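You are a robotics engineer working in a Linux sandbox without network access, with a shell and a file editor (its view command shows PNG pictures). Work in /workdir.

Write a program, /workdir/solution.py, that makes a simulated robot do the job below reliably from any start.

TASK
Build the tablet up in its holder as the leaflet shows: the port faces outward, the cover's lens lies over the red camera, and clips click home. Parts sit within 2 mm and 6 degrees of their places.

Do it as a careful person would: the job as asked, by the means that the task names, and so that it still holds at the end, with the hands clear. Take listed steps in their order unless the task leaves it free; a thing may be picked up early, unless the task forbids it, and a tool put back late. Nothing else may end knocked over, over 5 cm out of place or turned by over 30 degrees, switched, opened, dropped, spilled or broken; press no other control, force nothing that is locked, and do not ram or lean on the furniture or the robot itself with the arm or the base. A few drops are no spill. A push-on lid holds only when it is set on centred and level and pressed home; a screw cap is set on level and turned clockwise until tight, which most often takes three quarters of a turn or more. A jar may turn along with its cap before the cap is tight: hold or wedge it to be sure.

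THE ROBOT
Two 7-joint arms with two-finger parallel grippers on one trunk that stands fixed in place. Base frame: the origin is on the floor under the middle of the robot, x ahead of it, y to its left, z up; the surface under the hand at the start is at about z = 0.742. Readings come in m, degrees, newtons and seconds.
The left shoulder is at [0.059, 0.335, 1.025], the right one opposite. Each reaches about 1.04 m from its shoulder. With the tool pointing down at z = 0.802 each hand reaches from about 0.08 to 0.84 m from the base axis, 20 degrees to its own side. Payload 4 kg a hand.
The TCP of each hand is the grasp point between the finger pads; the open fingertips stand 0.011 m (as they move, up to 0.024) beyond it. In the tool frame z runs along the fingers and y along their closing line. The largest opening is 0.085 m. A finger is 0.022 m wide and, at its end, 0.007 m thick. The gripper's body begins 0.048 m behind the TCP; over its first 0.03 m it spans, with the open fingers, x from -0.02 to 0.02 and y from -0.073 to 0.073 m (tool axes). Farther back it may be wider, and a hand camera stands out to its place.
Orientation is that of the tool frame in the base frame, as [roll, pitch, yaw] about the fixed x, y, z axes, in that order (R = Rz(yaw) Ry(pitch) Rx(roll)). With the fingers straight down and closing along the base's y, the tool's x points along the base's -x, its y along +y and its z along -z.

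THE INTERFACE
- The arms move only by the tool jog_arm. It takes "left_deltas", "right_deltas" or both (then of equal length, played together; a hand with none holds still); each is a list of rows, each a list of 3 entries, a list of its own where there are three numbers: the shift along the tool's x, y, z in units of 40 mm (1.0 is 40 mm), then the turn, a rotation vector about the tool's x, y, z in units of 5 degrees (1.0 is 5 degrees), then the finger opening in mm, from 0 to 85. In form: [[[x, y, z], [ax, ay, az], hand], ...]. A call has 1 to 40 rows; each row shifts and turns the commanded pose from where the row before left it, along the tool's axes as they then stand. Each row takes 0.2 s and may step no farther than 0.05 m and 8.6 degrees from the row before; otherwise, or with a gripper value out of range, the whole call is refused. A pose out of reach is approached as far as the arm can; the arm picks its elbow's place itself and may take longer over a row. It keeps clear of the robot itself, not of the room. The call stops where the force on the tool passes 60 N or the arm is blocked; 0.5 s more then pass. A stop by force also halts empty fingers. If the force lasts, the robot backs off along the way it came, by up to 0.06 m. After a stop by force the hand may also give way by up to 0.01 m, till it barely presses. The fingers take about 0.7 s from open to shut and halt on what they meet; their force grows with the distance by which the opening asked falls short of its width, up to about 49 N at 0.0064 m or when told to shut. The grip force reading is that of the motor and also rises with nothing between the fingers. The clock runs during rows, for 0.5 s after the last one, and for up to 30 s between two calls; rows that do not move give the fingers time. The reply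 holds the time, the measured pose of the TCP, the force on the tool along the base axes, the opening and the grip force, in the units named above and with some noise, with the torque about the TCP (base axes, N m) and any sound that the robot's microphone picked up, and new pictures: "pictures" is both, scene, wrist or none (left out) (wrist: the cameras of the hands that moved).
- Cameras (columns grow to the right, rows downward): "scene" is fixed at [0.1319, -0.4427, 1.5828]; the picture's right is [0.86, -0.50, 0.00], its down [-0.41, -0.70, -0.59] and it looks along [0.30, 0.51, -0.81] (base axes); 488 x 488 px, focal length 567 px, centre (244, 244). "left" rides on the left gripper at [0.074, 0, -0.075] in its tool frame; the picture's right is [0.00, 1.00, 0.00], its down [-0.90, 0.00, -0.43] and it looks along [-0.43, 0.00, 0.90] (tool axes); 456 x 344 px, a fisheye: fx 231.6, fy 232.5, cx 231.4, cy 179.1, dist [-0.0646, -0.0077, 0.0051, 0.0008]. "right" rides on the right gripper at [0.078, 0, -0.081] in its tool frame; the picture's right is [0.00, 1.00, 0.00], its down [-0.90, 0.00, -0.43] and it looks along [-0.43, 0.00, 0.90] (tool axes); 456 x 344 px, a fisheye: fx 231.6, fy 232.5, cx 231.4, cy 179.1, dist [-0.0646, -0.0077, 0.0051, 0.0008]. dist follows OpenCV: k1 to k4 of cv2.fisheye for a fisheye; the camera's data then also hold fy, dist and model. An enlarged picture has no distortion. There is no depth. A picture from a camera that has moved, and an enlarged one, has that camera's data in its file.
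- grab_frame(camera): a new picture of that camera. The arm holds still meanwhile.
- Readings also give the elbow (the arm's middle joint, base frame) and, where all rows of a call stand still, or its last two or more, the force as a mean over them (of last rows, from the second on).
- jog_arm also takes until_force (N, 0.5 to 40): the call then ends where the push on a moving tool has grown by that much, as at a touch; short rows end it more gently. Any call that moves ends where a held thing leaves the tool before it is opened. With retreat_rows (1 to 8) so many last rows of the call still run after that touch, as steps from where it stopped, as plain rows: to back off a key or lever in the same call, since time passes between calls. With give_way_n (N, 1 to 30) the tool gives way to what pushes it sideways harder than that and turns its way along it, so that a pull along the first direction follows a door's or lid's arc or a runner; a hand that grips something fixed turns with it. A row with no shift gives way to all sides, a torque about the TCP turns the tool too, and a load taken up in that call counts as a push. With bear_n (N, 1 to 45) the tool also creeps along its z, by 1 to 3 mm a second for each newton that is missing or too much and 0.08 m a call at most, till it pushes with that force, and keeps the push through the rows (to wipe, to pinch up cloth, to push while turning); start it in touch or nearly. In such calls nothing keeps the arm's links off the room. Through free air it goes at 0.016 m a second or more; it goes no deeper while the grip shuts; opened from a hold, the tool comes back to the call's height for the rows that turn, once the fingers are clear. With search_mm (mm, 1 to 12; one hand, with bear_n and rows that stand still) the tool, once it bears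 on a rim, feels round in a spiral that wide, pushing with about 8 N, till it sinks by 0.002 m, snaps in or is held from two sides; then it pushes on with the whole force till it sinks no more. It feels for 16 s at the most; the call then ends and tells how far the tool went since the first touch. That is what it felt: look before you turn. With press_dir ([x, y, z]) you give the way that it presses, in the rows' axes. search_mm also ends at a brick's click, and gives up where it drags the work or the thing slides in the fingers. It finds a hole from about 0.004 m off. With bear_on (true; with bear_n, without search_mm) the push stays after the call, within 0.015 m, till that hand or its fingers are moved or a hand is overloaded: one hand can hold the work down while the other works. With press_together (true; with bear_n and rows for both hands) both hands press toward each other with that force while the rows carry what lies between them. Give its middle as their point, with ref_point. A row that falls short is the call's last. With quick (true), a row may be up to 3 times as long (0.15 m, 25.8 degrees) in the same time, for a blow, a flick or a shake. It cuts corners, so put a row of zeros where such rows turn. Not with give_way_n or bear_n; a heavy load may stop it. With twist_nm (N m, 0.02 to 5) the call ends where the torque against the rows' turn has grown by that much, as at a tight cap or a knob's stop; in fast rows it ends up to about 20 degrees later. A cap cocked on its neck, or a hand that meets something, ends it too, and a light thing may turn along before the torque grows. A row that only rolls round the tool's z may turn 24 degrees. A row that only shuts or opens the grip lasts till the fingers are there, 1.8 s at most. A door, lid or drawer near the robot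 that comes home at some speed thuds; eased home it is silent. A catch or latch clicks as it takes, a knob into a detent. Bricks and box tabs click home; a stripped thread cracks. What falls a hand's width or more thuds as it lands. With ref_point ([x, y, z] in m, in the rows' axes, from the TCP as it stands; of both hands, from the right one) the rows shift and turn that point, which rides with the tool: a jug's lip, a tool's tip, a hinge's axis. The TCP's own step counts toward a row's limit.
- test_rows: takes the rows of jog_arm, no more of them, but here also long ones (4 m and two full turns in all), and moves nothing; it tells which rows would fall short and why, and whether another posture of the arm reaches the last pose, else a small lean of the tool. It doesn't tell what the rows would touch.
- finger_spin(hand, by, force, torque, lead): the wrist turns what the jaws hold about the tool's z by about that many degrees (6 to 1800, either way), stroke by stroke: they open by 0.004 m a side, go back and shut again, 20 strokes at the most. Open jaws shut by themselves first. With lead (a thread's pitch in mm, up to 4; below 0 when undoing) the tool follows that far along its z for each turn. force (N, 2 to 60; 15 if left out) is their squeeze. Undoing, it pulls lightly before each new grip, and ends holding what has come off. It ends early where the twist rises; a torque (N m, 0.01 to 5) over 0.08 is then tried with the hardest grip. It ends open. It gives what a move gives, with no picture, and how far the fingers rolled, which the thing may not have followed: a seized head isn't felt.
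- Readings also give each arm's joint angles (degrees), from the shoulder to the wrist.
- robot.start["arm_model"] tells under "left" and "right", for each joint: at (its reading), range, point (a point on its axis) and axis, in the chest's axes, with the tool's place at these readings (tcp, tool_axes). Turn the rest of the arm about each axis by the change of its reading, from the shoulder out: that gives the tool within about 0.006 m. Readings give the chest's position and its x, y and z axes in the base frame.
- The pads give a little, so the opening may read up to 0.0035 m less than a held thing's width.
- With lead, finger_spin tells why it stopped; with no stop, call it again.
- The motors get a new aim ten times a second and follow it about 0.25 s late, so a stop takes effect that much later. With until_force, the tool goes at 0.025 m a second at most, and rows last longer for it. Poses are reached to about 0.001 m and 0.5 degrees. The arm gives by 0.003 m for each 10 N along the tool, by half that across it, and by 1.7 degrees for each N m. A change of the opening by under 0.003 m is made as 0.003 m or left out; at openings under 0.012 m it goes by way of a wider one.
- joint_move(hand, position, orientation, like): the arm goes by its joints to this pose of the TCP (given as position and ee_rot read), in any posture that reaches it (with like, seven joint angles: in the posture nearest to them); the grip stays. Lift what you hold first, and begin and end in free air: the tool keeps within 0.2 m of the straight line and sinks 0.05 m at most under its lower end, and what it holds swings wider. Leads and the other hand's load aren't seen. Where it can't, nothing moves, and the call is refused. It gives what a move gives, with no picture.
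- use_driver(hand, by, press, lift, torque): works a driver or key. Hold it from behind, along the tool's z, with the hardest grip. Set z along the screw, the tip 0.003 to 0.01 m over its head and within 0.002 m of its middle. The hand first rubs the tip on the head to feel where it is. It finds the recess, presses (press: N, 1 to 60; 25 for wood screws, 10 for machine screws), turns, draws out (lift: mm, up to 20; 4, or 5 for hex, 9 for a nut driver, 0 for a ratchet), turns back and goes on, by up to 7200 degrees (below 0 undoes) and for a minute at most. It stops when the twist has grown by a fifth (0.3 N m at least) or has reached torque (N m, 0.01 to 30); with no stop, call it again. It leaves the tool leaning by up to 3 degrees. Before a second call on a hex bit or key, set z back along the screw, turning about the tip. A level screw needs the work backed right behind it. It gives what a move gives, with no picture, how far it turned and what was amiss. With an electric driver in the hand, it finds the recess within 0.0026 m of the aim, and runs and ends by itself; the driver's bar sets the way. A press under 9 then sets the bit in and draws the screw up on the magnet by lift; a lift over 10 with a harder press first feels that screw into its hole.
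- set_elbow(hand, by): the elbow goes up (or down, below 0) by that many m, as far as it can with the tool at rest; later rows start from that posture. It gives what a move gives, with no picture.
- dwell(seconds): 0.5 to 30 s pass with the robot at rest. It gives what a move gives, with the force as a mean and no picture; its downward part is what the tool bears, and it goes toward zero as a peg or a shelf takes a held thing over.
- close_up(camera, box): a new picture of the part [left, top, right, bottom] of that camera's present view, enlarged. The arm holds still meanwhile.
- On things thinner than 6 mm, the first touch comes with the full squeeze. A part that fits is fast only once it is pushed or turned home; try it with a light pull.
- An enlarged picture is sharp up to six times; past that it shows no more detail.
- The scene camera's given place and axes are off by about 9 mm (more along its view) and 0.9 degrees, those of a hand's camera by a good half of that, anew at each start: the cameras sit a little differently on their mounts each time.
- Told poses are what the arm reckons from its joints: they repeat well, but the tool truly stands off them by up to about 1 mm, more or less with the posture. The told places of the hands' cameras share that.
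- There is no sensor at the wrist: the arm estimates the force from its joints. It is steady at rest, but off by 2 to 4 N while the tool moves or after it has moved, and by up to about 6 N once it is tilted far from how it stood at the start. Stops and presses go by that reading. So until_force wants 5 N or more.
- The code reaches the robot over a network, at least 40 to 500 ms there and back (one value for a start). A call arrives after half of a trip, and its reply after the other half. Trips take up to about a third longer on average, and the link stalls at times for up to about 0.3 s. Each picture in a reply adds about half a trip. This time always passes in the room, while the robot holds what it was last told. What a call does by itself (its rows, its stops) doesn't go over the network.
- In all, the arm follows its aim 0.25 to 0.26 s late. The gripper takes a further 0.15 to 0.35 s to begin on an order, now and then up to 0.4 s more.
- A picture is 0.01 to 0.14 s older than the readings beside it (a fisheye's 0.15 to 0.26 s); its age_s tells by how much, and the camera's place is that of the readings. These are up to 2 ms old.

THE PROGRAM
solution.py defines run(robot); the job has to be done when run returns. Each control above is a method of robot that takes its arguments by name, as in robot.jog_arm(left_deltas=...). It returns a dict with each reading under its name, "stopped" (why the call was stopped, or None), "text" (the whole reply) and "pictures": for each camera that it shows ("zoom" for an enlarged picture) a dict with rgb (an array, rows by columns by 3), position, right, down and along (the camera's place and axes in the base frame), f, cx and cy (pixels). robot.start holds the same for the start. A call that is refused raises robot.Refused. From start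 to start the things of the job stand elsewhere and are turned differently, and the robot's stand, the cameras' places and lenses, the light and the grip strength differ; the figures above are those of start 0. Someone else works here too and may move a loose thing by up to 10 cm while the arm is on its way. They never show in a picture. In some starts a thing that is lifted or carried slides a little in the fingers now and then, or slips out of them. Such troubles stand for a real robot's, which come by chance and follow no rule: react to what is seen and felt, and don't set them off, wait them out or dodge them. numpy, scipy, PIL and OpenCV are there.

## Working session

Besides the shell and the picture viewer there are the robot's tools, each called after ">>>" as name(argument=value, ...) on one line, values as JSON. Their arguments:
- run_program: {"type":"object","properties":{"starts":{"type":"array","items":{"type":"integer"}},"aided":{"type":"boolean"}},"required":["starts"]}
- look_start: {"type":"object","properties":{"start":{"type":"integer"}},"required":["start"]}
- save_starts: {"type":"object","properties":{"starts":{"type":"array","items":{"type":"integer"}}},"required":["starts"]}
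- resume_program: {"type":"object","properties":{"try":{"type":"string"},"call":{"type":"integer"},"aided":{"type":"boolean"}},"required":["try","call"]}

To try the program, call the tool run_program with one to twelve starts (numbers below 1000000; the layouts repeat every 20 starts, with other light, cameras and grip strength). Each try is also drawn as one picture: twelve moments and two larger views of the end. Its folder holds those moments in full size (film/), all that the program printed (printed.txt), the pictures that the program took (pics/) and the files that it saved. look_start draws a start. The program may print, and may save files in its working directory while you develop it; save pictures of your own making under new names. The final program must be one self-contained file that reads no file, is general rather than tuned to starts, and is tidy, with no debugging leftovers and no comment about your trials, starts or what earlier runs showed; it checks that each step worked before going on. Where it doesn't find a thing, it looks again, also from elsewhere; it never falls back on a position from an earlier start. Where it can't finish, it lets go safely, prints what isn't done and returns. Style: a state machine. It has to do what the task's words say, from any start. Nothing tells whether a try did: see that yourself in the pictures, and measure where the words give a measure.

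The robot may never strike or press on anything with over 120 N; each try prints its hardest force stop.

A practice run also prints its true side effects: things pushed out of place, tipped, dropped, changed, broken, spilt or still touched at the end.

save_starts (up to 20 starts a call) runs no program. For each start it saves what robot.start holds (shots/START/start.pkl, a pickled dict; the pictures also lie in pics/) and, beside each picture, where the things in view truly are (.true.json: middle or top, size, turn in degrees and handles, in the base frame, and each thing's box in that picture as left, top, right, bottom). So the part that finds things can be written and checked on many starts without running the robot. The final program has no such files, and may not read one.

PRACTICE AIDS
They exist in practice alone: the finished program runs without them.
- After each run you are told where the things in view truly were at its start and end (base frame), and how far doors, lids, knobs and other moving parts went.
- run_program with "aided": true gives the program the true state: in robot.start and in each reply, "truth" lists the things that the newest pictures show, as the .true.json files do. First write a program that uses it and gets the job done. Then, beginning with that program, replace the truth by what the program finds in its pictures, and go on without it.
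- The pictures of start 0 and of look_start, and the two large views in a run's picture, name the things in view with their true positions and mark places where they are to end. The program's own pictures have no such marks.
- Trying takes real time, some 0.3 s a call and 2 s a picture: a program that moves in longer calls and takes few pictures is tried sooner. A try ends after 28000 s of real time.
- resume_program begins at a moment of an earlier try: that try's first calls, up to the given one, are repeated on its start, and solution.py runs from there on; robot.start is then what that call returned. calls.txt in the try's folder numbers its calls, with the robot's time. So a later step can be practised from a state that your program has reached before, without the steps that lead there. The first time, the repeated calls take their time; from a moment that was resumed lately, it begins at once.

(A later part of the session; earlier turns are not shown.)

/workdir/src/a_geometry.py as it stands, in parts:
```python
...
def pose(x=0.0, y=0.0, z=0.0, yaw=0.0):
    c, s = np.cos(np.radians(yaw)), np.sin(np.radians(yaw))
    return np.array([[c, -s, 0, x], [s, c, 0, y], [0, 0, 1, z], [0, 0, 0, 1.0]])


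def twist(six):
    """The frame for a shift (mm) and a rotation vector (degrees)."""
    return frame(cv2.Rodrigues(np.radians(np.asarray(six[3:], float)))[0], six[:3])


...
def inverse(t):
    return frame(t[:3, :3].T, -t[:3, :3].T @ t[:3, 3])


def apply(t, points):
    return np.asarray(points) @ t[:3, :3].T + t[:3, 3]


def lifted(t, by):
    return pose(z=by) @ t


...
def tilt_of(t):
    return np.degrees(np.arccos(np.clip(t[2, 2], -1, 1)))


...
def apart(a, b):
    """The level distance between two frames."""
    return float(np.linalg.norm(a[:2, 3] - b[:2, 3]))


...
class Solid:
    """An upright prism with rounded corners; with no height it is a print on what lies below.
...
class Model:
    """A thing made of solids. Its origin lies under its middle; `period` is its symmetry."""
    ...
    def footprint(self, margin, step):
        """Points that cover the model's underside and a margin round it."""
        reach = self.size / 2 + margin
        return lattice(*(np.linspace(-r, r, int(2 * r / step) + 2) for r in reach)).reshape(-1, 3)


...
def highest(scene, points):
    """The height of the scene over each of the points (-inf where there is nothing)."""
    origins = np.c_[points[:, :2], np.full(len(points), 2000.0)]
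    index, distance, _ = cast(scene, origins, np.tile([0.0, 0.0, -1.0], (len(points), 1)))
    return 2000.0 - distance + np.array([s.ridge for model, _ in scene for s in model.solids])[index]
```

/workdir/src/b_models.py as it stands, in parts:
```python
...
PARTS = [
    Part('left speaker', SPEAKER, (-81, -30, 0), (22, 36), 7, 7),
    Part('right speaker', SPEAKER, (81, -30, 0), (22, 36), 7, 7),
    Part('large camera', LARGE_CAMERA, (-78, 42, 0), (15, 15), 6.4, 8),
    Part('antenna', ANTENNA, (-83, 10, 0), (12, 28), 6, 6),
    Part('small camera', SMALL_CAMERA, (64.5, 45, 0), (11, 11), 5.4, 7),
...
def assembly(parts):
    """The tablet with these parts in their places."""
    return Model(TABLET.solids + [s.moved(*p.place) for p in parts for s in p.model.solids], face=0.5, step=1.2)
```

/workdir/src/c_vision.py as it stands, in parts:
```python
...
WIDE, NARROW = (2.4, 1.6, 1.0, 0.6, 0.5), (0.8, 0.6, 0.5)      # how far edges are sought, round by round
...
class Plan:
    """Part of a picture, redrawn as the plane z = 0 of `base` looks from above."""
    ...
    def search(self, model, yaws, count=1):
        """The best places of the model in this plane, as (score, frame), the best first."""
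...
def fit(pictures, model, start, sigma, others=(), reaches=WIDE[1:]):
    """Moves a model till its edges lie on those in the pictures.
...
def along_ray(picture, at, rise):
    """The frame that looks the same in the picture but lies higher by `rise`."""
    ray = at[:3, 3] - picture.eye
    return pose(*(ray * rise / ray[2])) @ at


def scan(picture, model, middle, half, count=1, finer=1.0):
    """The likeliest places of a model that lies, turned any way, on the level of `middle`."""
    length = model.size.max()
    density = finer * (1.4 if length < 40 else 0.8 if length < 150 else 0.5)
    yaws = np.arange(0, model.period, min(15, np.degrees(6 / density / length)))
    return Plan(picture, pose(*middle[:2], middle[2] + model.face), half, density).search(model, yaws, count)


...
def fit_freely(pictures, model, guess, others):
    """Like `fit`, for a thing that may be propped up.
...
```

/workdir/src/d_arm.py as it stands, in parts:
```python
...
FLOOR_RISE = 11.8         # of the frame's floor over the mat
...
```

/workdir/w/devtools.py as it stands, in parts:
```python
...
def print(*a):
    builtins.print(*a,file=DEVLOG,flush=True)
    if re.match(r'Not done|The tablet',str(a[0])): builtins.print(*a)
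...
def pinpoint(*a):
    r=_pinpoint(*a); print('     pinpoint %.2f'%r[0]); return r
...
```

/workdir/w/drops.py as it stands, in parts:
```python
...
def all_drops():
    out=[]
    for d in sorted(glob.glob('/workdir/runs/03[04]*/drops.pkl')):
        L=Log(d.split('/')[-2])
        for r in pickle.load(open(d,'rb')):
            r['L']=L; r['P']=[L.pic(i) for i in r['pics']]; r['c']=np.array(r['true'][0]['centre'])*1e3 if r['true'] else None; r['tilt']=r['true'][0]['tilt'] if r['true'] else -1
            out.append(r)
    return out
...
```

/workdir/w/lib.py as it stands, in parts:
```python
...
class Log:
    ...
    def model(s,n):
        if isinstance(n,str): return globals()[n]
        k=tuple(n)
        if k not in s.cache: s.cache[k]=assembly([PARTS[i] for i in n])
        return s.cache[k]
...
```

View /workdir/runs/035_start215/film.png

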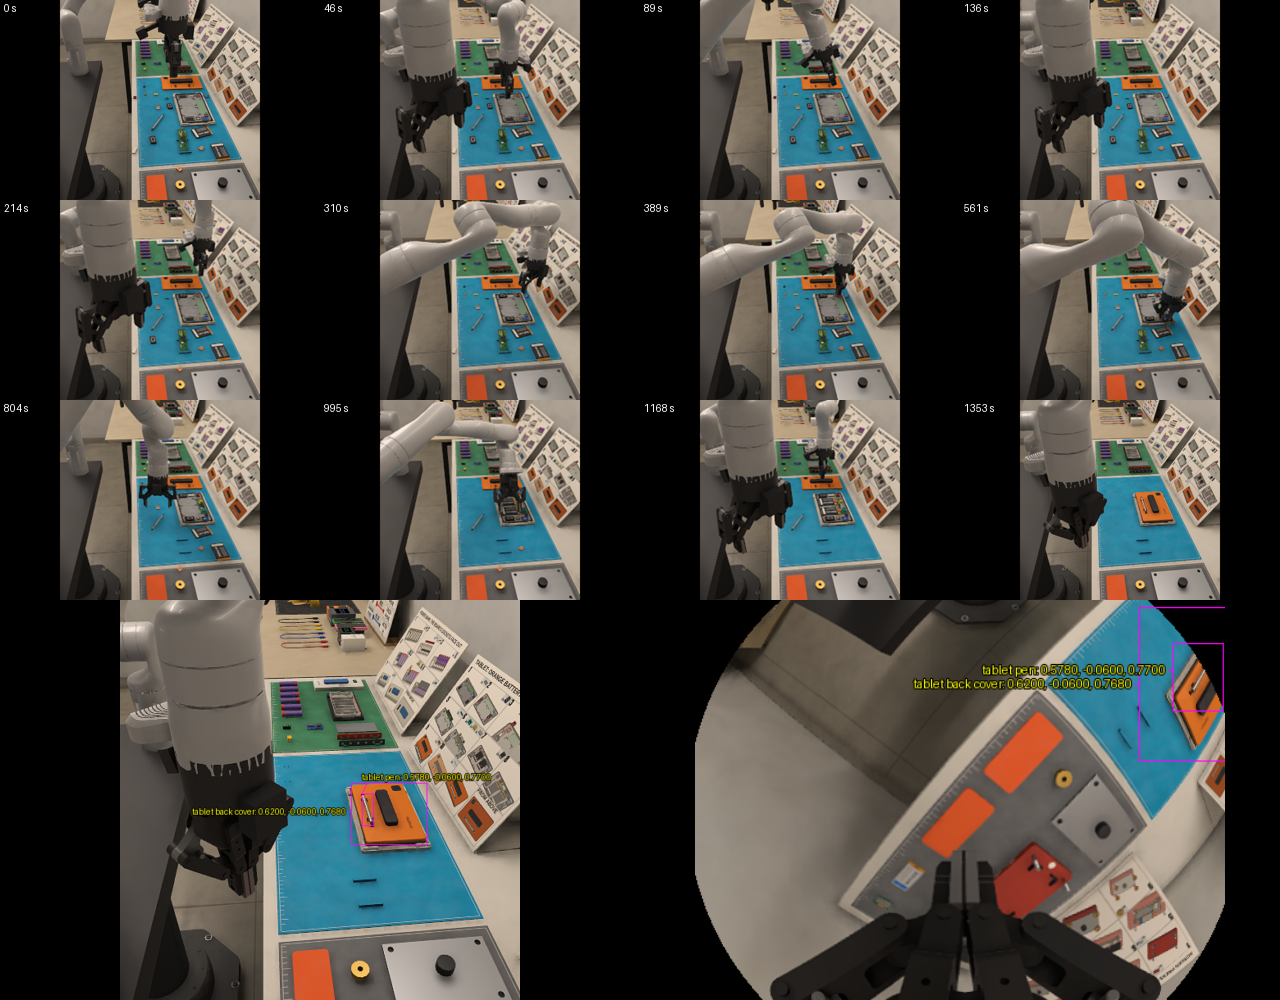

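```bash
cd /workdir; for d in runs/035_start213 runs/035_start214 runs/035_start215 runs/035_start216 runs/035_start201; do echo $d $(stat -c %y $d/solution.py | cut -c12-19) $(stat -c %y $d/film.png | cut -c12-19) $(ls $d/pics | wc -l); done; cat w/lib.py; cat w/drops.py; cat w/dropdata.py; cat w/mkresume.py; cat w/ed.py; cat w/faults.py
```

```text
runs/035_start213 07:49:38 00:00:00 204
runs/035_start214 07:49:27 00:00:00 214
runs/035_start215 07:49:27 00:00:00 240
runs/035_start216 07:49:27 00:00:00 214
runs/035_start201 07:49:27 00:00:00 246
import glob,json,pickle,time,os
for _f in sorted(glob.glob('/workdir/src/[a-z]_*.py')): exec(compile(open(_f).read(),_f,'exec'))
np.set_printoptions(suppress=True,precision=2,linewidth=160)
def load(f):
    j=json.load(open(f.replace('.png','.json')))
    j={k:(np.array(v) if isinstance(v,list) else v) for k,v in j.items()}
    j['rgb']=cv2.imread(f)[...,::-1].copy(); j['name']=f.split('/')[-1][:3]
    return j
def zooms(run): return [load(f) for f in sorted(glob.glob(f'/workdir/runs/{run}*/pics/*zoom.png'))]
def save(f,im): cv2.imwrite(f,np.clip(im,0,255).astype(np.uint8)[...,::-1])
def overlay(pic,model,at,others=(),k=2,reach=0.5):
    e=Edges(pic,model,at,others); e.find(at,reach)
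    im=cv2.resize(np.clip(pic.data['rgb']*1.3,0,255).astype(np.uint8),None,fx=k,fy=k,interpolation=cv2.INTER_CUBIC)
    if len(e.points):
      for p,er,w,t in zip(pic.project(apply(at,e.points)),e.errors(at),e.weight,e.trust):
        good=abs(er)<max(0.3,0.7/e.scale) and w>0.2*t
        cv2.circle(im,tuple(int(v) for v in ((p*k-0.5)*16)),14,(0,255,0) if good else (255,0,255),-1,cv2.LINE_AA,4)
    return im
def tile(ims,cols):
    H=max(i.shape[0] for i in ims);W=max(i.shape[1] for i in ims)
    M=np.zeros(((len(ims)+cols-1)//cols*H,cols*W,3),np.uint8)
    for k,i in enumerate(ims): M[k//cols*H:k//cols*H+i.shape[0],k%cols*W:k%cols*W+i.shape[1]]=np.clip(i,0,255)
    return M
def orthoview(pic,O,u0,u1,v0,v1,s,z=0,step=5):
    g=lattice(u0+(np.arange(int((u1-u0)*s))+.5)/s,v1-(np.arange(int((v1-v0)*s))+.5)/s,z)
    m=np.float32(pic.project(apply(O,g))-0.5)
    im=np.clip(cv2.remap(pic.data['rgb'],m[...,0],m[...,1],cv2.INTER_CUBIC)*1.25,0,255).astype(np.uint8); o=im.copy()
    if not step: return im
    for u in np.arange(np.ceil(u0/step)*step,u1,step):
        x=int((u-u0)*s); cv2.line(o,(x,0),(x,im.shape[0]),(255,0,255),1)
        for a in (im,o): cv2.putText(a,'%g'%u,(x+2,10),0,0.35,(255,255,255),1)
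    for v in np.arange(np.ceil(v0/step)*step,v1,step):
        y=int((v1-v)*s); cv2.line(o,(0,y),(im.shape[1],y),(255,0,255),1)
        for a in (im,o): cv2.putText(a,'%g'%v,(2,y-2),0,0.35,(255,255,255),1)
    return cv2.addWeighted(im,0.6,o,0.4,0)
def pics18():
    C=pickle.load(open('/workdir/w/cals.pkl','rb'))
    return {d['name']:Picture(d,C['18l' if int(d['name'])<120 else '18r'][0]) for d in zooms('005')}
NAMES={'tablet speaker':'SPEAKER','antenna block':'ANTENNA','vibration motor':'MOTOR','charging port board':'PORT','large camera':'LARGE_CAMERA','small camera':'SMALL_CAMERA','tablet main board':'BOARD','tablet battery':'BATTERY','battery bridge':'BRIDGE','shield can':'SHIELD','card reader':'READER','modem module':'MODEM','tablet back cover':'COVER','tablet pen':'PEN'}
def truth(k):
    out={}
    for c in ('scene','left','right'):
        for t in json.load(open(f'/workdir/shots/{k%20}/pics/000_{c}.true.json'))['things']:
            if t['name'] in NAMES: out[(t['name'],tuple(t['centre']))]=t
    return [(NAMES[t['name']],pose(t['centre'][0]*1e3,t['centre'][1]*1e3,t['foot_top_z'][0]*1e3,t['yaw']),t['tilt']) for t in out.values()]
def colours(pic,model,at):
    g=lattice(np.arange(-model.size[0]/2,model.size[0]/2,0.4),np.arange(-model.size[1]/2,model.size[1]/2,0.4),model.face).reshape(-1,3)
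    P=apply(at,g); idx,_,top=cast([(model,at)],pic.eye,P-pic.eye)
    px=pic.project(P); ok=pic.inside(px)&top&(idx>=0)
    col=np.concatenate([pic.sample(c[None])[0] for c in np.array_split(px,len(px)//30000+1)]); nm=np.array([s.colour for s in model.solids])[idx]
    return {n:np.median(col[ok&(nm==n)],0) for n in set(nm[ok])}
def shots(run):
    out=pickle.load(open(glob.glob(f'/workdir/runs/{run}*/shots.pkl')[0],'rb'))
    for i,s in enumerate(out):
        p=Picture(dict(s['data'],rgb=cv2.imdecode(s['png'],1)[...,::-1]),gain=s['gain']); p.camera=s['camera']; p.hand=s['hand']; p.width=s['width']
        if s['hand'] is not None: p.blockers=[(fingers(s['width']),s['hand'])]
        s['pic']=p; s['m']=globals().get(s['model']); s['o']=[(globals()[n],a) for n,a in s['others'] if n in globals()]; s['i']=i
    return out
class Log:
    def __init__(s,run):
        s.dir=glob.glob(f'/workdir/runs/{run}*')[0]; s.L=pickle.load(open(s.dir+'/log.pkl','rb')); s.shots=s.L['shots']; s.cache={}
    def pic(s,i):
        if i not in s.cache:
            d=s.L['pics'][i]; p=Picture(dict(d['data'],rgb=cv2.imdecode(d['png'],1)[...,::-1]),gain=d['gain']); p.camera=d['camera']; p.hand=d['hand']; p.width=d['width']
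            if d['hand'] is not None: p.blockers=[(fingers(d['width']),d['hand'])]
            s.cache[i]=p
        return s.cache[i]
    def model(s,n):
        if isinstance(n,str): return globals()[n]
        k=tuple(n)
        if k not in s.cache: s.cache[k]=assembly([PARTS[i] for i in n])
        return s.cache[k]
    def get(s,i):
        h=s.shots[i]; return [s.pic(k) for k in h['pics']],s.model(h['model']),h['at'],[(s.model(n),a) for n,a in h['others']]
def label(im,t):
    im=np.ascontiguousarray(im); cv2.putText(im,t,(4,16),0,0.55,(255,255,0),1,cv2.LINE_AA); return im
def fake_job(L,done=()):
    k=int(L.dir.split('start')[-1]); st=pickle.load(open(f'/workdir/shots/{k%20}/start.pkl','rb'))
    class R: start=st
    j=Job(R)
    for a in j.arms:
        for n in ('mount','gain','tablet','camera'): setattr(a,n,L.L['cal'][a.side][n])
    j.done=[PARTS[i] for i in done]; j.built=assembly(j.done); j.bench.busy=np.float32(L.L['busy'])/255
    return j
from lib import *
def all_drops():
    out=[]
    for d in sorted(glob.glob('/workdir/runs/03[04]*/drops.pkl')):
        L=Log(d.split('/')[-2])
        for r in pickle.load(open(d,'rb')):
            r['L']=L; r['P']=[L.pic(i) for i in r['pics']]; r['c']=np.array(r['true'][0]['centre'])*1e3 if r['true'] else None; r['tilt']=r['true'][0]['tilt'] if r['true'] else -1
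            out.append(r)
    return out
if __name__=='__main__':
    ims=[]
    for i,r in enumerate(all_drops()):
        c=r['c'] if r['c'] is not None else r['at'][:3,3]-(0,0,25); h=24 if r['c'] is not None else 50
        ims.append(label(orthoview(r['P'][0],pose(*c,-90),-h,h,-h,h,90/h,step=0),'%d %s %d'%(i,PARTS[r['part']].name[-7:],r['tilt'])))
    save('a.png',tile(ims,8))

import random
FAULT={}; DROPS=[]
TRUE_NAMES={v:k for k,v in {'tablet speaker':'SPEAKER','antenna block':'ANTENNA','vibration motor':'MOTOR','charging port board':'PORT','large camera':'LARGE_CAMERA','small camera':'SMALL_CAMERA','tablet main board':'BOARD','tablet battery':'BATTERY','battery bridge':'BRIDGE','shield can':'SHIELD','card reader':'READER','modem module':'MODEM','tablet back cover':'COVER','tablet pen':'PEN'}.items()}
def choose(self):
    RNG=random.Random(int(self.arm.tablet[0,3]*1000))
    spots=[(-90,-1),(-55,-1),(-18,-1),(18,-1),(55,-1),(90,-1),(-1,-45),(-1,-5),(-1,40),(1,-45),(1,-5),(1,40),(-50,1),(50,1)]
    RNG.shuffle(spots)
    for k in (0,2,3,4,5,6,8,9,10,13,14):
      try:
        self.begin(PARTS[k]); self.leads=self.gather_leads(self.views)[:3]
        self.leads=[l for l in self.leads if all(apart(l,d['source'])>8 for d in DROPS)]
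        if self.find() is not State.APPROACH or self.approach() is not State.PICK: continue
        source=self.at; self.pick(); arm=self.arm
        for s in spots:
            e=RNG.uniform(-6,3)
            p=(s[0],s[1]*(71.7+e)) if abs(s[1])==1 else (s[0]*(111.7+e),s[1])
            c=[pose(*apply(arm.tablet,(*p,17)),y)@inverse(self.held) for y in RNG.sample(range(0,360,15),24)]
            c=[g for g in c if arm.reaches(g) and arm.exposure(g)==0]
            if c: spots.remove(s); break
        arm.travel(c[0],self.carry_height()); arm.move(opening=self.grip.width+6,rest=4)
        at=arm.at@self.held; self.held=None; ids=[]; T=[]
        for dy in (0,100,-100):
            try: arm.travel(arm.overlook(at[:3,3],175,yaw_of(arm.at)+dy if dy>=0 else y0+dy),CRUISE,opening=85)
            except Setback: continue
            if dy==0: y0=yaw_of(arm.at)
            ids.append(arm.look(at[:3,3],55).id); t=arm.robot.last.get('truth'); T+=t['things'] if isinstance(t,dict) else t
        T=sorted([t for t in T if t['name']==TRUE_NAMES[NAME(self.part.model)]],key=lambda t:np.linalg.norm(np.array(t['centre'][:2])*1e3-at[:2,3]))[:1]
        builtins.print(self.part.name,[(apply(inverse(arm.tablet),np.array(t['centre'])*1e3).round().tolist(),t['tilt']) for t in T])
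        DROPS.append(dict(part=k,done=[],at=at,pics=ids,true=T,tablet=arm.tablet,source=source)); pickle.dump(DROPS,open('drops.pkl','wb'))
      except Setback as r:
        print(r); self.arm.rise(CRUISE); self.held=None
    return State.FINISH
Job.choose=choose
# mkresume.py RUN NDONE ARM x y z yaw -> w/resume.py
from lib import *
import sys,base64
L=Log(sys.argv[1]); k=int(L.dir.split('start')[-1])
st=pickle.load(open(f'/workdir/shots/{k%20}/start.pkl','rb'))
cal={}
for side in ('left','right'):
    d={a:(np.array(b).tolist() if not isinstance(b,str) else b) for a,b in st['pictures'][side].items() if a!='rgb'}
    cal[side]=dict(wide=d,**{a:np.array(b).tolist() for a,b in L.L['cal'][side].items()})
open('/workdir/w/resume.py','w').write(f'''
CAL={cal!r}
_init=Job.__init__
def init(self,robot):
    robot.start=dict(robot.start,pictures={{s:dict(CAL[s]['wide'],rgb=np.zeros((344,456,3),np.uint8)) for s in CAL}})
    _init(self,robot)
    for a in self.arms:
        for n in ('mount','gain','tablet','camera'): setattr(a,n,np.array(CAL[a.side][n]))
    self.arm=self.arms[{int(sys.argv[3]=='right')}]
Job.__init__=init
def set_up(self):
    self.done=PARTS[:{sys.argv[2]}]; self.built=assembly(self.done)
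    self.arm.rise(CRUISE)
    self.take_views(SURVEY_TILES[0],8)
    self.begin(PARTS[{sys.argv[2]}])
    lead={list(map(float,sys.argv[4:8]))}
    if not lead: return State.CHOOSE
    self.at=pose(*lead); self.leads=[self.resting(self.at)]
    return State.FIND
Job.set_up=set_up
''')
def sub(f,a,b,cnt=1):
    f='/workdir/src/'+f if not f.startswith('/') else f
    s=open(f).read(); assert a in s,(f,a); open(f,'w').write(s.replace(a,b,cnt))
def between(f,a,b,new):
    f='/workdir/src/'+f if not f.startswith('/') else f
    s=open(f).read(); i=s.index(a); j=s.index(b,i+1) if b else len(s); open(f,'w').write(s[:i]+new+s[j:])


# dev only: the harness opens the fingers in mid-carry, to try the recovery
import random
FAULT={}; DROPS=[]
_arrive=Arm.arrive
def arrive(arm,legs,goal,opening=None):
    self=JOB[0] if JOB else None
    if self is None or self.state_name!='CARRY' or self.held is None: return _arrive(arm,legs,goal,opening)
    n=FAULT.get(self.part.name,0)
    if n>=FAULTS.get(self.part.name,FAULTS['*']): return _arrive(arm,legs,goal,opening)
    FAULT[self.part.name]=n+1
    poses=[arm.aim]
    for g in legs+[goal]: poses+=arm.route(poses[-1],g,40)
    loc=[apply(inverse(arm.tablet),(p@self.held)[:3,3]) for p in poses]
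    near=[i for i,l in enumerate(loc) if abs(l[0])<112+NEAR and abs(l[1])<72+NEAR and i>1 and (i==len(loc)-1 or np.linalg.norm(loc[i]-loc[i-1])>1)] or [len(poses)-1]
    k=min(RNG.choice(near)+1,len(poses)-1)
    steps=[untwist(FLIP@inverse(a)@b@FLIP) for a,b in zip(poses,poses[1:])]
    rows=[[(s[:3]/40).tolist(),(s[3:]/5).tolist(),arm.opening if i<k-2 else min(85,self.grip.width+6)] for i,s in enumerate(steps[:k])]
    for f in range(0,len(rows),40): arm.read(arm.robot.jog_arm(**{arm.side+'_deltas':rows[f:f+40]}))
    arm.aim=poses[len(rows)]; arm.opening=rows[-1][2]
    at=arm.at@self.held; self.at,self.held=at,None
    print('FAULT row %d of %d'%(k,len(steps)),'part in tablet',apply(inverse(arm.tablet),at[:3,3]))
    arm.rise(CRUISE-30,8); ids=[]; T=[]
    for dy,half in ((0,70),(90,70)):
        try: arm.travel(arm.overlook(at[:3,3],190,yaw_of(arm.at)+dy),CRUISE,opening=85)
        except Setback: continue
        ids.append(arm.look(at[:3,3],half).id); T+=arm.robot.last.get('truth',{}).get('things',[]) if isinstance(arm.robot.last.get('truth'),dict) else arm.robot.last.get('truth',[])
    name=TRUE_NAMES[NAME(self.part.model)]
    T=sorted([t for t in T if t['name']==name and not self.ruled_out(pose(*np.array(t['centre'])*1e3))],key=lambda t:np.linalg.norm(np.array(t['centre'][:2])*1e3-at[:2,3]))[:1]
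    print('TRUE',self.part.name,[(apply(inverse(arm.tablet),np.array(t['centre'])*1e3).round(),t['tilt'],np.array(t['size'])*1e3) for t in T])
    DROPS.append(dict(part=PARTS_ALL.index(self.part),done=[PARTS_ALL.index(p) for p in self.done],at=at,pics=ids,true=T,tablet=arm.tablet))
    pickle.dump(DROPS,open('drops.pkl','wb'))
    raise Setback('let fall by the harness')
Arm.arrive=arrive
TRUE_NAMES={v:k for k,v in {'tablet speaker':'SPEAKER','antenna block':'ANTENNA','vibration motor':'MOTOR','charging port board':'PORT','large camera':'LARGE_CAMERA','small camera':'SMALL_CAMERA','tablet main board':'BOARD','tablet battery':'BATTERY','battery bridge':'BRIDGE','shield can':'SHIELD','card reader':'READER','modem module':'MODEM','tablet back cover':'COVER','tablet pen':'PEN'}.items()}
_setup=Job.set_up
def set_up(self):
    global RNG
    r=_setup(self); RNG=random.Random(int(self.arm.tablet[0,3]*1000)); return r
Job.set_up=set_up
_finish=Job.finish
SKIP=[]
def finish(self):
    if self.part not in self.done and self.part.model is not BOARD and self.held is None:
        print('GAVE UP',self.part.name); SKIP.append(self.part)
        PARTS.remove(self.part)
        return State.CHOOSE
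    return _finish(self)
Job.finish=finish
PARTS_ALL=list(PARTS)
def NAME(m):
    n=next((k for k,v in globals().items() if v is m),None)
    return n or [PARTS_ALL.index(p) for p in getattr(m,'parts',[])]
FAULTS={'*':2,'cover':1,'main board':1,'pen':1,'left battery':1,'right battery':1}; NEAR=25; MAX_SURVEYS=1; MAX_SETBACKS=8
```

```bash
cd /workdir/w; python3 drops.py; python3 - <<'E'
from drops import *
for i,r in enumerate(all_drops()):
    t=r['true'][0] if r['true'] else None
    print(i,PARTS[r['part']].name,len(r['P']),None if t is None else (apply(inverse(r['tablet']),r['c']).round(),t['tilt'],(np.array(t['size'])*1e3).round(),round(apart(pose(*r['c']),r['at']))))
E
```

```text
0 left speaker 2 (array([-78., -30.,   5.]), 7, array([22., 36.,  7.]), 4)
1 left speaker 2 (array([-78., -30.,   5.]), 7, array([22., 36.,  7.]), 3)
2 right speaker 2 (array([127., -63.,  -1.]), 120, array([22., 36.,  7.]), 40)
3 large camera 2 (array([-132.,  -28.,   -8.]), 180, array([15., 15.,  8.]), 53)
4 antenna 2 (array([-107.,  -27.,    4.]), 90, array([12., 28.,  6.]), 25)
5 small camera 2 (array([-32., -10.,   3.]), 0, array([11., 11.,  7.]), 12)
6 small camera 2 (array([60., 45.,  6.]), 12, array([11., 11.,  7.]), 5)
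7 port board 2 (array([ -70., -103.,   -9.]), 180, array([18., 24.,  6.]), 40)
8 vibration motor 2 (array([119.,  10.,  -5.]), 90, array([13., 13.,  6.]), 19)
9 left speaker 3 (array([-58., -75.,  -2.]), 33, array([22., 36.,  7.]), 9)
10 large camera 3 (array([-138.,    0.,   -8.]), 0, array([15., 15.,  8.]), 26)
11 antenna 3 (array([143.,  -5.,  -9.]), 180, array([12., 28.,  6.]), 36)
12 small camera 3 (array([135., -40.,  -6.]), 23, array([11., 11.,  7.]), 22)
13 port board 3 (array([-55., 112.,  -9.]), 170, array([18., 24.,  6.]), 39)
14 vibration motor 3 (array([157.,  32.,  -3.]), 0, array([13., 13.,  6.]), 46)
15 modem 3 (array([-86., -98., -10.]), 180, array([18., 13.,  5.]), 25)
16 card reader 3 (array([-140.,   46.,  -10.]), 180, array([18., 13.,  5.]), 29)
17 shield can 3 (array([ 97., -89.,  -6.]), 165, array([30., 17.,  5.]), 20)
18 left bridge 3 (array([ 17., -89., -10.]), 180, array([14., 17.,  4.]), 16)
19 right bridge 3 (array([ 56.,  90., -10.]), 180, array([14., 17.,  4.]), 25)
20 left speaker 3 (array([119., -43.,  -0.]), 28, array([22., 36.,  7.]), 8)
21 large camera 3 (array([  52., -111.,   -8.]), 0, array([15., 15.,  8.]), 36)
22 antenna 3 (array([-114.,  -43.,   -0.]), 46, array([12., 28.,  6.]), 3)
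23 small camera 3 (array([ 110., -107.,   -8.]), 170, array([11., 11.,  7.]), 41)
24 port board 3 (array([  18., -102.,   -8.]), 175, array([18., 24.,  6.]), 31)
25 modem 3 (array([-120.,  -19.,  -10.]), 180, array([18., 13.,  5.]), 20)
26 card reader 3 (array([144.,  -9., -10.]), 180, array([18., 13.,  5.]), 31)
27 left speaker 3 (array([  5., -79.,  -3.]), 27, array([22., 36.,  7.]), 17)
28 antenna 3 (array([  77., -106.,  -10.]), 180, array([12., 28.,  6.]), 44)
29 small camera 3 None
30 port board 3 None
31 vibration motor 3 None
32 modem 3 None
33 card reader 3 None
34 shield can 3 None
35 left bridge 3 None
36 right bridge 3 None
```

View /workdir/w/a.png

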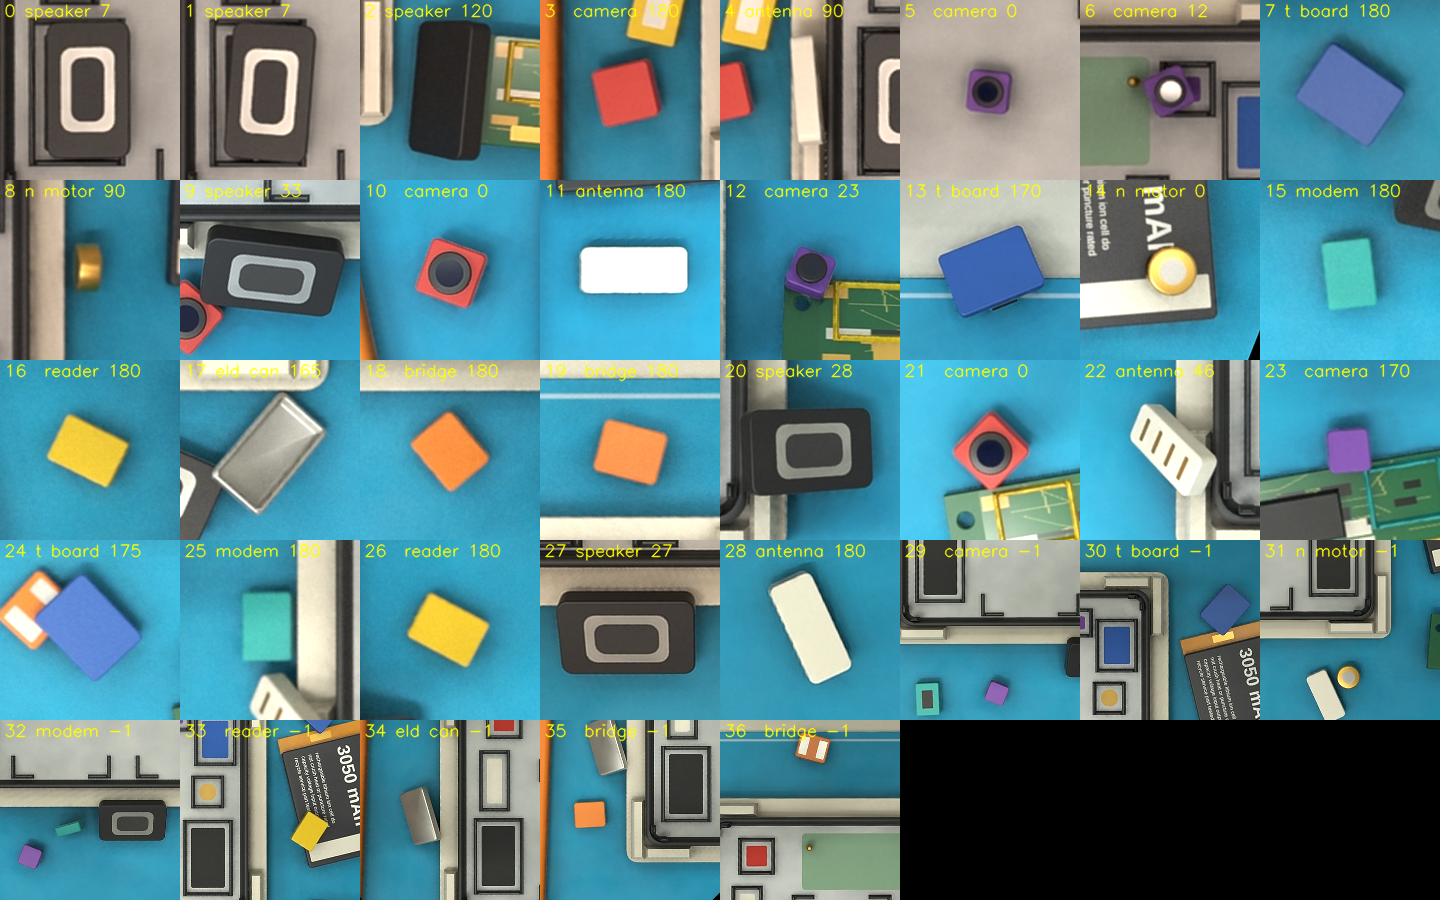

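```bash
cd /workdir/w; cat > t50.py <<'E'
from drops import *
import dataclasses,sys
def upsets(part):
    body=part.model.solids[0]
    narrow,long=sorted(part.widths)
    return [dataclasses.replace(part,model=Model([Solid(body.colour,0,0,w,long,0,h-0.5,min(body.radius,r),ridge=0.5)],min(180,part.model.period) if k==0 else 180,step=0.6),widths=(None,long),rim=h,top=h)
            for k,(w,h,r) in enumerate(((narrow,part.model.height,9),(part.rim,narrow,0.5)))]
def examine(picture,model,lead,scene,half):
    s0,at=scan(picture,model,lead,half,finer=1.5)[0]
    score,at=pinpoint(picture,model,at)
    at,support=fit_freely([picture],model,at,scene)
    return score,support,at
if __name__=='__main__':
  for i,r in enumerate(all_drops()):
    part=PARTS[r['part']]; scene=[(assembly([]),r['tablet'])]; mat=r['tablet'][2,3]-FLOOR_RISE
    c=r['c'] if r['c'] is not None else r['at'][:3,3]; half=30 if r['c'] is not None else 55
    out=''
    for lie in (part,*upsets(part)):
        s,q,at=examine(r['P'][0],lie.model,np.array([c[0],c[1],mat]),scene,half)
        out+=' | %.2f %.2f d%3.0f%s'%(s,q,apart(at,pose(*c)),'*' if s>=0.22 and q>=part.proof else ' ')
    print(i,'%-15s %4d'%(part.name,r['tilt']),out)
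E
time python3 t50.py
```

```text
0 left speaker       7  | 0.52 0.00 d  1  | 0.41 0.00 d  5  | 0.70 0.81 d 13*
1 left speaker       7  | 0.52 0.00 d  0  | 0.41 0.00 d  4  | 0.66 0.88 d 12*
2 right speaker    120  | 0.11 0.28 d  1  | 0.29 0.33 d  3  | 0.39 0.53 d  4 
3 large camera     180  | 0.13 0.42 d  1  | 0.74 0.78 d  1* | 0.61 0.61 d  3*
4 antenna           90  | 0.09 0.45 d 25  | 0.22 0.00 d 25  | 0.66 0.78 d  2*
5 small camera       0  | 0.61 0.00 d  2  | 0.34 0.00 d  2  | 0.19 0.00 d  4 
6 small camera      12  | 0.47 0.00 d  1  | 0.26 0.00 d  2  | 0.25 0.00 d  6 
7 port board       180  | 0.09 0.59 d  2  | 0.48 0.73 d  1* | 0.34 0.64 d  3*
8 vibration motor   90  | 0.08 0.38 d  1  | 0.18 0.42 d  1  | 0.36 0.68 d  1*
9 left speaker      33  | 0.44 0.32 d  2  | 0.51 0.66 d  0* | 0.41 0.64 d  7*
10 large camera       0  | 0.63 0.86 d  1* | 0.37 0.84 d  1* | 0.16 0.56 d  2 
11 antenna          180  | 0.27 0.78 d  1* | 0.89 0.83 d  1* | 0.42 0.44 d  2 
12 small camera      23  | 0.45 0.72 d  1* | 0.35 0.58 d  1* | 0.18 0.45 d  4 
13 port board       170  | 0.11 0.41 d  0  | 0.62 0.61 d  1* | 0.63 0.59 d  3*
14 vibration motor    0  | 0.71 0.80 d  2* | 0.52 0.75 d  2* | 0.25 0.48 d  1 
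15 modem            180  | 0.13 0.53 d  1  | 0.52 0.87 d  1* | 0.35 0.43 d  4 
16 card reader      180  | 0.20 0.61 d  0  | 0.79 0.82 d  0* | 0.35 0.42 d  5 
17 shield can       165  | 0.79 0.61 d  1* | 0.78 0.63 d  1* | 0.42 0.78 d 22*
18 left bridge      180  | 0.13 0.54 d  0  | 0.75 0.83 d  0* | 0.40 0.37 d  5 
19 right bridge     180  | 0.14 0.59 d  1  | 0.67 0.91 d  1* | 0.39 0.49 d  6 
20 left speaker      28  | 0.39 0.42 d  1  | 0.49 0.49 d  1  | 0.36 0.41 d 13 
21 large camera       0  | 0.54 0.93 d  0* | 0.28 0.76 d  1* | 0.17 0.64 d  2 
22 antenna           46  | 0.18 0.32 d  0  | 0.31 0.40 d  1  | 0.39 0.79 d 35*
23 small camera     170  | 0.17 0.41 d  0  | 0.58 0.74 d  1* | 0.43 0.41 d  2 
24 port board       175  | 0.10 0.45 d  1  | 0.66 0.60 d  1* | 0.35 0.51 d  6*
25 modem            180  | 0.17 0.48 d  1  | 0.67 0.66 d  1* | 0.46 0.35 d  5 
26 card reader      180  | 0.20 0.70 d  1  | 0.83 0.93 d  1* | 0.36 0.51 d  4 
27 left speaker      27  | 0.52 0.40 d  2  | 0.67 0.63 d  1* | 0.24 0.19 d  1 
28 antenna          180  | 0.27 0.60 d  1* | 0.84 0.78 d  1* | 0.49 0.64 d  4*
29 small camera      -1  | 0.17 0.42 d 35  | 0.61 0.76 d 35* | 0.40 0.37 d 33 
30 port board        -1  | 0.18 0.00 d 30  | 0.60 0.68 d 33* | 0.56 0.86 d 32*
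31 vibration motor   -1  | 0.73 0.85 d 26* | 0.59 0.81 d 26* | 0.18 0.41 d 24 
32 modem             -1  | 0.10 0.23 d 40  | 0.25 0.40 d 49  | 0.36 0.53 d 19 
33 card reader       -1  | 0.20 0.52 d 25  | 0.82 0.64 d 25* | 0.53 0.48 d 21 
34 shield can        -1  | 0.67 0.00 d 30  | 0.64 0.00 d 30  | 0.43 0.46 d 14 
35 left bridge       -1  | 0.14 0.64 d 23  | 0.80 0.95 d 23* | 0.41 0.51 d 23 
36 right bridge      -1  | 0.54 0.88 d 35* | 0.25 0.87 d 35* | 0.15 0.23 d 32 
real	0m56.554s
user	0m56.838s
sys	0m0.651s
```

```bash
cd /workdir/w; cat > t51.py <<'E'
from t50 import *
LEANS=[(0,0),*itertools.product((22,45),range(0,360,45))]
def leaning(picture,model,lead,scene,mat,leans=LEANS):
    found=[]
    for lean,way in leans:
        base=along_ray(picture,lifted(lead,model.face),model.radius*lean/110)@pose(yaw=way)@twist((0,0,0,lean,0,0))
        s,at=Plan(picture,base,model.radius+5,2.5).search(model,range(0,model.period,8))[0]
        found.append((s*(1-lean/300),at))
    s,at=max(found,key=lambda f:f[0])
    for _ in range(2):
        pts=apply(at,model.footprint(0,2)); at=along_ray(picture,at,(np.maximum(highest(scene,pts),mat)-pts[:,2]).max())
    at,q=fit([picture],model,at,(3,3,2,6,6,6),scene,WIDE)
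    return s,q,at
sel=list(map(int,sys.argv[1:]))
ims=[]
for i,r in enumerate(all_drops()):
    if sel and i not in sel: continue
    part=PARTS[r['part']]; scene=[(assembly([]),r['tablet'])]; mat=r['tablet'][2,3]-FLOOR_RISE
    c=r['c'] if r['c'] is not None else r['at'][:3,3]; half=8 if r['c'] is not None else 55
    P=r['P'][0]; U=upsets(part)
    lead=scan(P,U[0].model,np.array([c[0],c[1],max(mat,c[2]-5) if r['c'] is not None else mat]),half+U[0].model.radius)[0][1]
    out=''; t=time.time()
    for lie in (part,*U):
        s,q,at=leaning(P,lie.model,lead,scene,mat)
        m=apply(at,(0,0,lie.model.height/2))
        out+=' | %.2f %.2f t%2.0f d%3.0f z%3.0f'%(s,q,tilt_of(at),np.linalg.norm((m-c)[:2]),m[2]-c[2])
    print(i,'%-12s %4d'%(part.name[:12],r['tilt']),out,'%.0fs'%(time.time()-t),flush=True)
E
(python3 t51.py 0 2 3 4 6 7 8 9 11 12 13 14 15 17 > o1.txt &  python3 t51.py 18 20 22 23 24 25 27 28 30 32 33 34 > o2.txt; wait); cat o1.txt o2.txt
```

```text
0 left speaker    7  | 0.84 0.78 t 7 d  1 z  3 | 0.63 0.82 t 4 d  1 z  6 | 0.69 0.96 t21 d  8 z  8 18s
2 right speake  120  | 0.16 0.28 t13 d  2 z -1 | 0.44 0.72 t43 d  1 z  5 | 0.52 0.57 t26 d  4 z  7 17s
3 large camera  180  | 0.15 0.57 t35 d  2 z  4 | 0.78 0.79 t14 d  2 z -1 | 0.71 0.76 t 3 d  4 z -2 5s
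4 antenna        90  | 0.15 0.52 t23 d 25 z 15 | 0.35 0.53 t50 d 24 z 12 | 0.40 0.68 t31 d 27 z  3 12s
6 small camera   12  | 0.53 0.71 t 9 d  0 z  2 | 0.27 0.62 t 6 d  0 z -0 | 0.30 0.65 t48 d  0 z -2 4s
7 port board    180  | 0.11 0.65 t 2 d  2 z -1 | 0.56 0.73 t11 d  1 z  1 | 0.54 0.97 t66 d  1 z  1 18s
8 vibration mo   90  | 0.13 0.52 t56 d  2 z  0 | 0.40 0.68 t57 d  2 z  1 | 0.49 0.78 t36 d  3 z  4 2s
9 left speaker   33  | 0.47 0.46 t 2 d  1 z  3 | 0.50 0.80 t23 d  1 z  4 | 0.48 0.34 t42 d 11 z 15 18s
11 antenna       180  | 0.30 0.83 t 5 d  1 z -3 | 0.87 0.95 t 4 d  1 z -1 | 0.61 0.92 t41 d  1 z -3 12s
12 small camera   23  | 0.50 0.74 t 3 d  1 z -3 | 0.36 0.62 t 3 d  1 z -5 | 0.41 0.83 t28 d  0 z  0 4s
13 port board    170  | 0.13 0.45 t43 d  3 z  5 | 0.63 0.87 t35 d  1 z  8 | 0.63 0.93 t41 d  1 z  4 17s
14 vibration mo    0  | 0.68 0.94 t11 d  2 z -7 | 0.50 0.94 t12 d  2 z -5 | 0.38 0.58 t47 d  2 z -1 2s
15 modem         180  | 0.15 0.71 t19 d  2 z -3 | 0.63 1.00 t18 d  2 z -3 | 0.53 0.89 t53 d  1 z  1 7s
17 shield can    165  | 0.74 0.77 t 9 d  1 z -6 | 0.79 0.78 t11 d  1 z -6 | 0.56 0.69 t28 d  2 z  0 11s
18 left bridge   180  | 0.14 0.64 t 7 d  0 z -0 | 0.76 1.00 t 7 d  0 z  0 | 0.60 0.63 t23 d  3 z  2 8s
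20 left speaker   28  | 0.49 0.82 t28 d  0 z -0 | 0.51 0.66 t 5 d  2 z  4 | 0.45 0.69 t12 d 18 z 24 17s
22 antenna        46  | 0.38 0.99 t45 d  0 z -2 | 0.44 0.99 t45 d  1 z -0 | 0.46 0.65 t41 d  2 z 14 11s
23 small camera  170  | 0.19 0.60 t14 d  1 z -1 | 0.64 1.00 t14 d  1 z -2 | 0.60 0.92 t55 d  1 z -2 4s
24 port board    175  | 0.11 0.60 t 8 d  1 z  3 | 0.63 0.84 t 6 d  1 z  5 | 0.52 0.93 t62 d  1 z  4 17s
25 modem         180  | 0.18 0.39 t 5 d  1 z  4 | 0.71 0.74 t 6 d  3 z 15 | 0.66 0.85 t70 d  4 z 15 8s
27 left speaker   27  | 0.64 0.98 t27 d  1 z -1 | 0.64 0.76 t 2 d  1 z -1 | 0.48 0.27 t45 d 10 z 12 19s
28 antenna       180  | 0.30 0.75 t16 d  1 z -3 | 0.84 0.89 t16 d  1 z  1 | 0.65 0.93 t36 d  2 z  2 11s
30 port board     -1  | 0.18 0.62 t10 d 29 z-11 | 0.60 0.71 t27 d 28 z-11 | 0.56 0.86 t23 d 28 z-12 18s
32 modem          -1  | 0.09 0.20 t 4 d 40 z-25 | 0.27 0.49 t47 d 49 z-21 | 0.30 0.51 t45 d 53 z-18 8s
33 card reader    -1  | 0.18 0.71 t10 d 25 z-24 | 0.78 0.93 t10 d 25 z-23 | 0.66 0.96 t66 d 25 z-22 8s
34 shield can     -1  | 0.76 0.91 t48 d 27 z -4 | 0.73 0.88 t46 d 28 z -6 | 0.75 0.65 t34 d 28 z -7 12s
```

```bash
cd /workdir/w; cat > t52.py <<'E'
from t50 import *
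def leaning(picture,model,level,scene,mat):
    found=[]
    middle=level@pose(z=model.face)
    for lean,way in itertools.product((22,42),range(0,360,45)):
        at=middle@twist((0,0,0,*(lean*apply(pose(yaw=way),(1,0,0)))))@pose(z=-model.face)
        for _ in range(2):
            pts=apply(at,model.footprint(0,2)); rise=(np.maximum(highest(scene,pts),mat)-pts[:,2]).max()
            at=along_ray(picture,at@pose(z=model.face),rise)@pose(z=-model.face)
        found.append(fit([picture],model,at,(3,3,2,8,8,10),scene,WIDE))
    return sorted(found,key=lambda f:-f[1])
sel=list(map(int,sys.argv[1:]))
for i,r in enumerate(all_drops()):
    if sel and i not in sel: continue
    part=PARTS[r['part']]; scene=[(assembly([]),r['tablet'])]; mat=r['tablet'][2,3]-FLOOR_RISE
    c=r['c'] if r['c'] is not None else r['at'][:3,3]; half=8 if r['c'] is not None else 55
    P=r['P'][0]; t=time.time()
    s,lev=scan(P,part.model,np.array([c[0],c[1],mat]),half+part.model.radius,finer=1.5)[0]
    out=''
    for at,q in leaning(P,part.model,lev,scene,mat)[:3]:
        m=apply(at,(0,0,part.model.height/2))
        out+=' | %.2f t%2.0f d%3.0f z%3.0f'%(q,tilt_of(at),np.linalg.norm((m-c)[:2]),m[2]-c[2])
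    print(i,'%-12s %4d'%(part.name[:12],r['tilt']),'%.2f'%s,out,'%.0fs'%(time.time()-t),flush=True)
E
python3 t52.py 0 6 9 12 14 20 22 27 2 11 34
```

```text
0 left speaker    7 0.66  | 0.90 t11 d  1 z  5 | 0.88 t 8 d  1 z  5 | 0.87 t10 d  1 z  5 1s
2 right speake  120 0.14  | 0.44 t44 d  1 z -1 | 0.44 t49 d  0 z  0 | 0.43 t46 d  1 z  2 1s
6 small camera   12 0.53  | 0.73 t10 d  0 z  2 | 0.72 t18 d  0 z  3 | 0.71 t10 d  0 z  2 1s
9 left speaker   33 0.48  | 0.94 t33 d  1 z  0 | 0.93 t33 d  1 z -0 | 0.93 t33 d  0 z  0 1s
11 antenna       180 0.32  | 0.83 t 5 d  1 z -3 | 0.82 t 5 d  1 z -3 | 0.82 t13 d  1 z -3 1s
12 small camera   23 0.50  | 0.83 t20 d  0 z -1 | 0.82 t21 d  0 z -0 | 0.82 t19 d  0 z -1 1s
14 vibration mo    0 0.72  | 0.96 t13 d  2 z -5 | 0.96 t13 d  1 z -2 | 0.95 t12 d  2 z -5 1s
20 left speaker   28 0.49  | 0.86 t29 d  0 z  0 | 0.85 t29 d  0 z  0 | 0.84 t29 d  0 z  0 1s
22 antenna        46 0.25  | 0.99 t45 d  0 z -2 | 0.99 t45 d  0 z -2 | 0.99 t45 d  0 z -2 1s
27 left speaker   27 0.62  | 0.98 t27 d  1 z -1 | 0.98 t27 d  1 z -1 | 0.98 t27 d  1 z -1 1s
34 shield can     -1 0.68  | 1.00 t10 d 27 z -7 | 0.98 t10 d 29 z-21 | 0.92 t48 d 27 z -4 2s
```

```bash
cd /workdir/w; cat > t53.py <<'E'
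from t50 import *
import collections
R=collections.defaultdict(list)
for run in sys.argv[1:]:
    L=Log(run)
    for i,s in enumerate(L.shots):
        st,name=s['tag'].split(' ',1)
        part=next(p for p in PARTS if p.name==name)
        if st in('FIND','CHECK') and isinstance(s['model'],str) and globals()[s['model']] is part.model and part.model.radius<25:
            P,m,at,o=L.get(i); P=P[0]
            s0=pinpoint(P,m,at)[0]
            if s0<0.22: continue
            U=upsets(part)
            b=[scan(P,u.model,at[:3,3],m.radius+4,finer=1.5)[0][0] for u in U]
            R[s['model']].append((round(s0/b[0],2),round(s0/b[1],2)))
for k,v in R.items(): print(k,len(v),'back',sorted(a for a,b in v)[:4],'side',sorted(b for a,b in v)[:4])
E
(python3 t53.py 031_start101 031_start104 031_start112 031_start117 031_start118 > o1.txt & python3 t53.py 031_start119 028_start13 028_start14 028_start15 028_start16 > o2.txt; wait); cat o1.txt o2.txt
```

```text
SPEAKER 21 back [1.2, 1.23, 1.23, 1.24] side [1.79, 1.82, 1.84, 1.86]
LARGE_CAMERA 10 back [1.67, 1.68, 1.68, 1.69] side [2.99, 3.15, 3.17, 3.23]
ANTENNA 11 back [0.99, 1.0, 1.0, 1.02] side [2.72, 2.84, 2.9, 2.9]
SMALL_CAMERA 10 back [1.45, 1.56, 1.63, 1.65] side [2.21, 2.75, 3.16, 3.21]
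PORT 10 back [1.23, 1.25, 1.25, 1.26] side [0.92, 0.96, 1.01, 1.01]
MOTOR 14 back [1.22, 1.23, 1.23, 1.24] side [1.08, 1.08, 1.15, 1.15]
MODEM 16 back [1.22, 1.24, 1.24, 1.29] side [1.67, 1.68, 1.68, 1.71]
READER 12 back [1.3, 1.3, 1.35, 1.36] side [1.81, 1.83, 1.87, 1.89]
SHIELD 11 back [0.94, 1.02, 1.02, 1.09] side [0.83, 1.42, 1.44, 1.45]
BRIDGE 19 back [1.62, 1.62, 1.67, 1.68] side [3.41, 3.51, 3.51, 3.63]
SPEAKER 43 back [0.35, 0.38, 0.39, 0.4] side [0.65, 0.66, 0.68, 0.75]
LARGE_CAMERA 10 back [1.67, 1.68, 1.71, 1.73] side [2.9, 3.13, 3.69, 4.22]
ANTENNA 36 back [0.34, 0.34, 0.34, 0.34] side [0.5, 0.5, 0.51, 0.51]
SMALL_CAMERA 9 back [0.27, 1.66, 1.68, 1.72] side [0.48, 3.15, 3.27, 3.58]
PORT 14 back [0.85, 1.26, 1.26, 1.28] side [0.9, 0.94, 0.95, 0.96]
MOTOR 17 back [0.3, 0.64, 1.21, 1.22] side [0.54, 1.11, 1.12, 1.17]
MODEM 15 back [1.16, 1.2, 1.21, 1.21] side [1.59, 1.63, 1.64, 1.65]
READER 14 back [1.29, 1.31, 1.36, 1.36] side [1.75, 1.83, 1.89, 2.08]
SHIELD 40 back [0.85, 0.9, 0.96, 0.99] side [0.64, 0.72, 1.12, 1.29]
BRIDGE 48 back [1.54, 1.64, 1.64, 1.64] side [2.64, 2.88, 2.91, 2.95]
```

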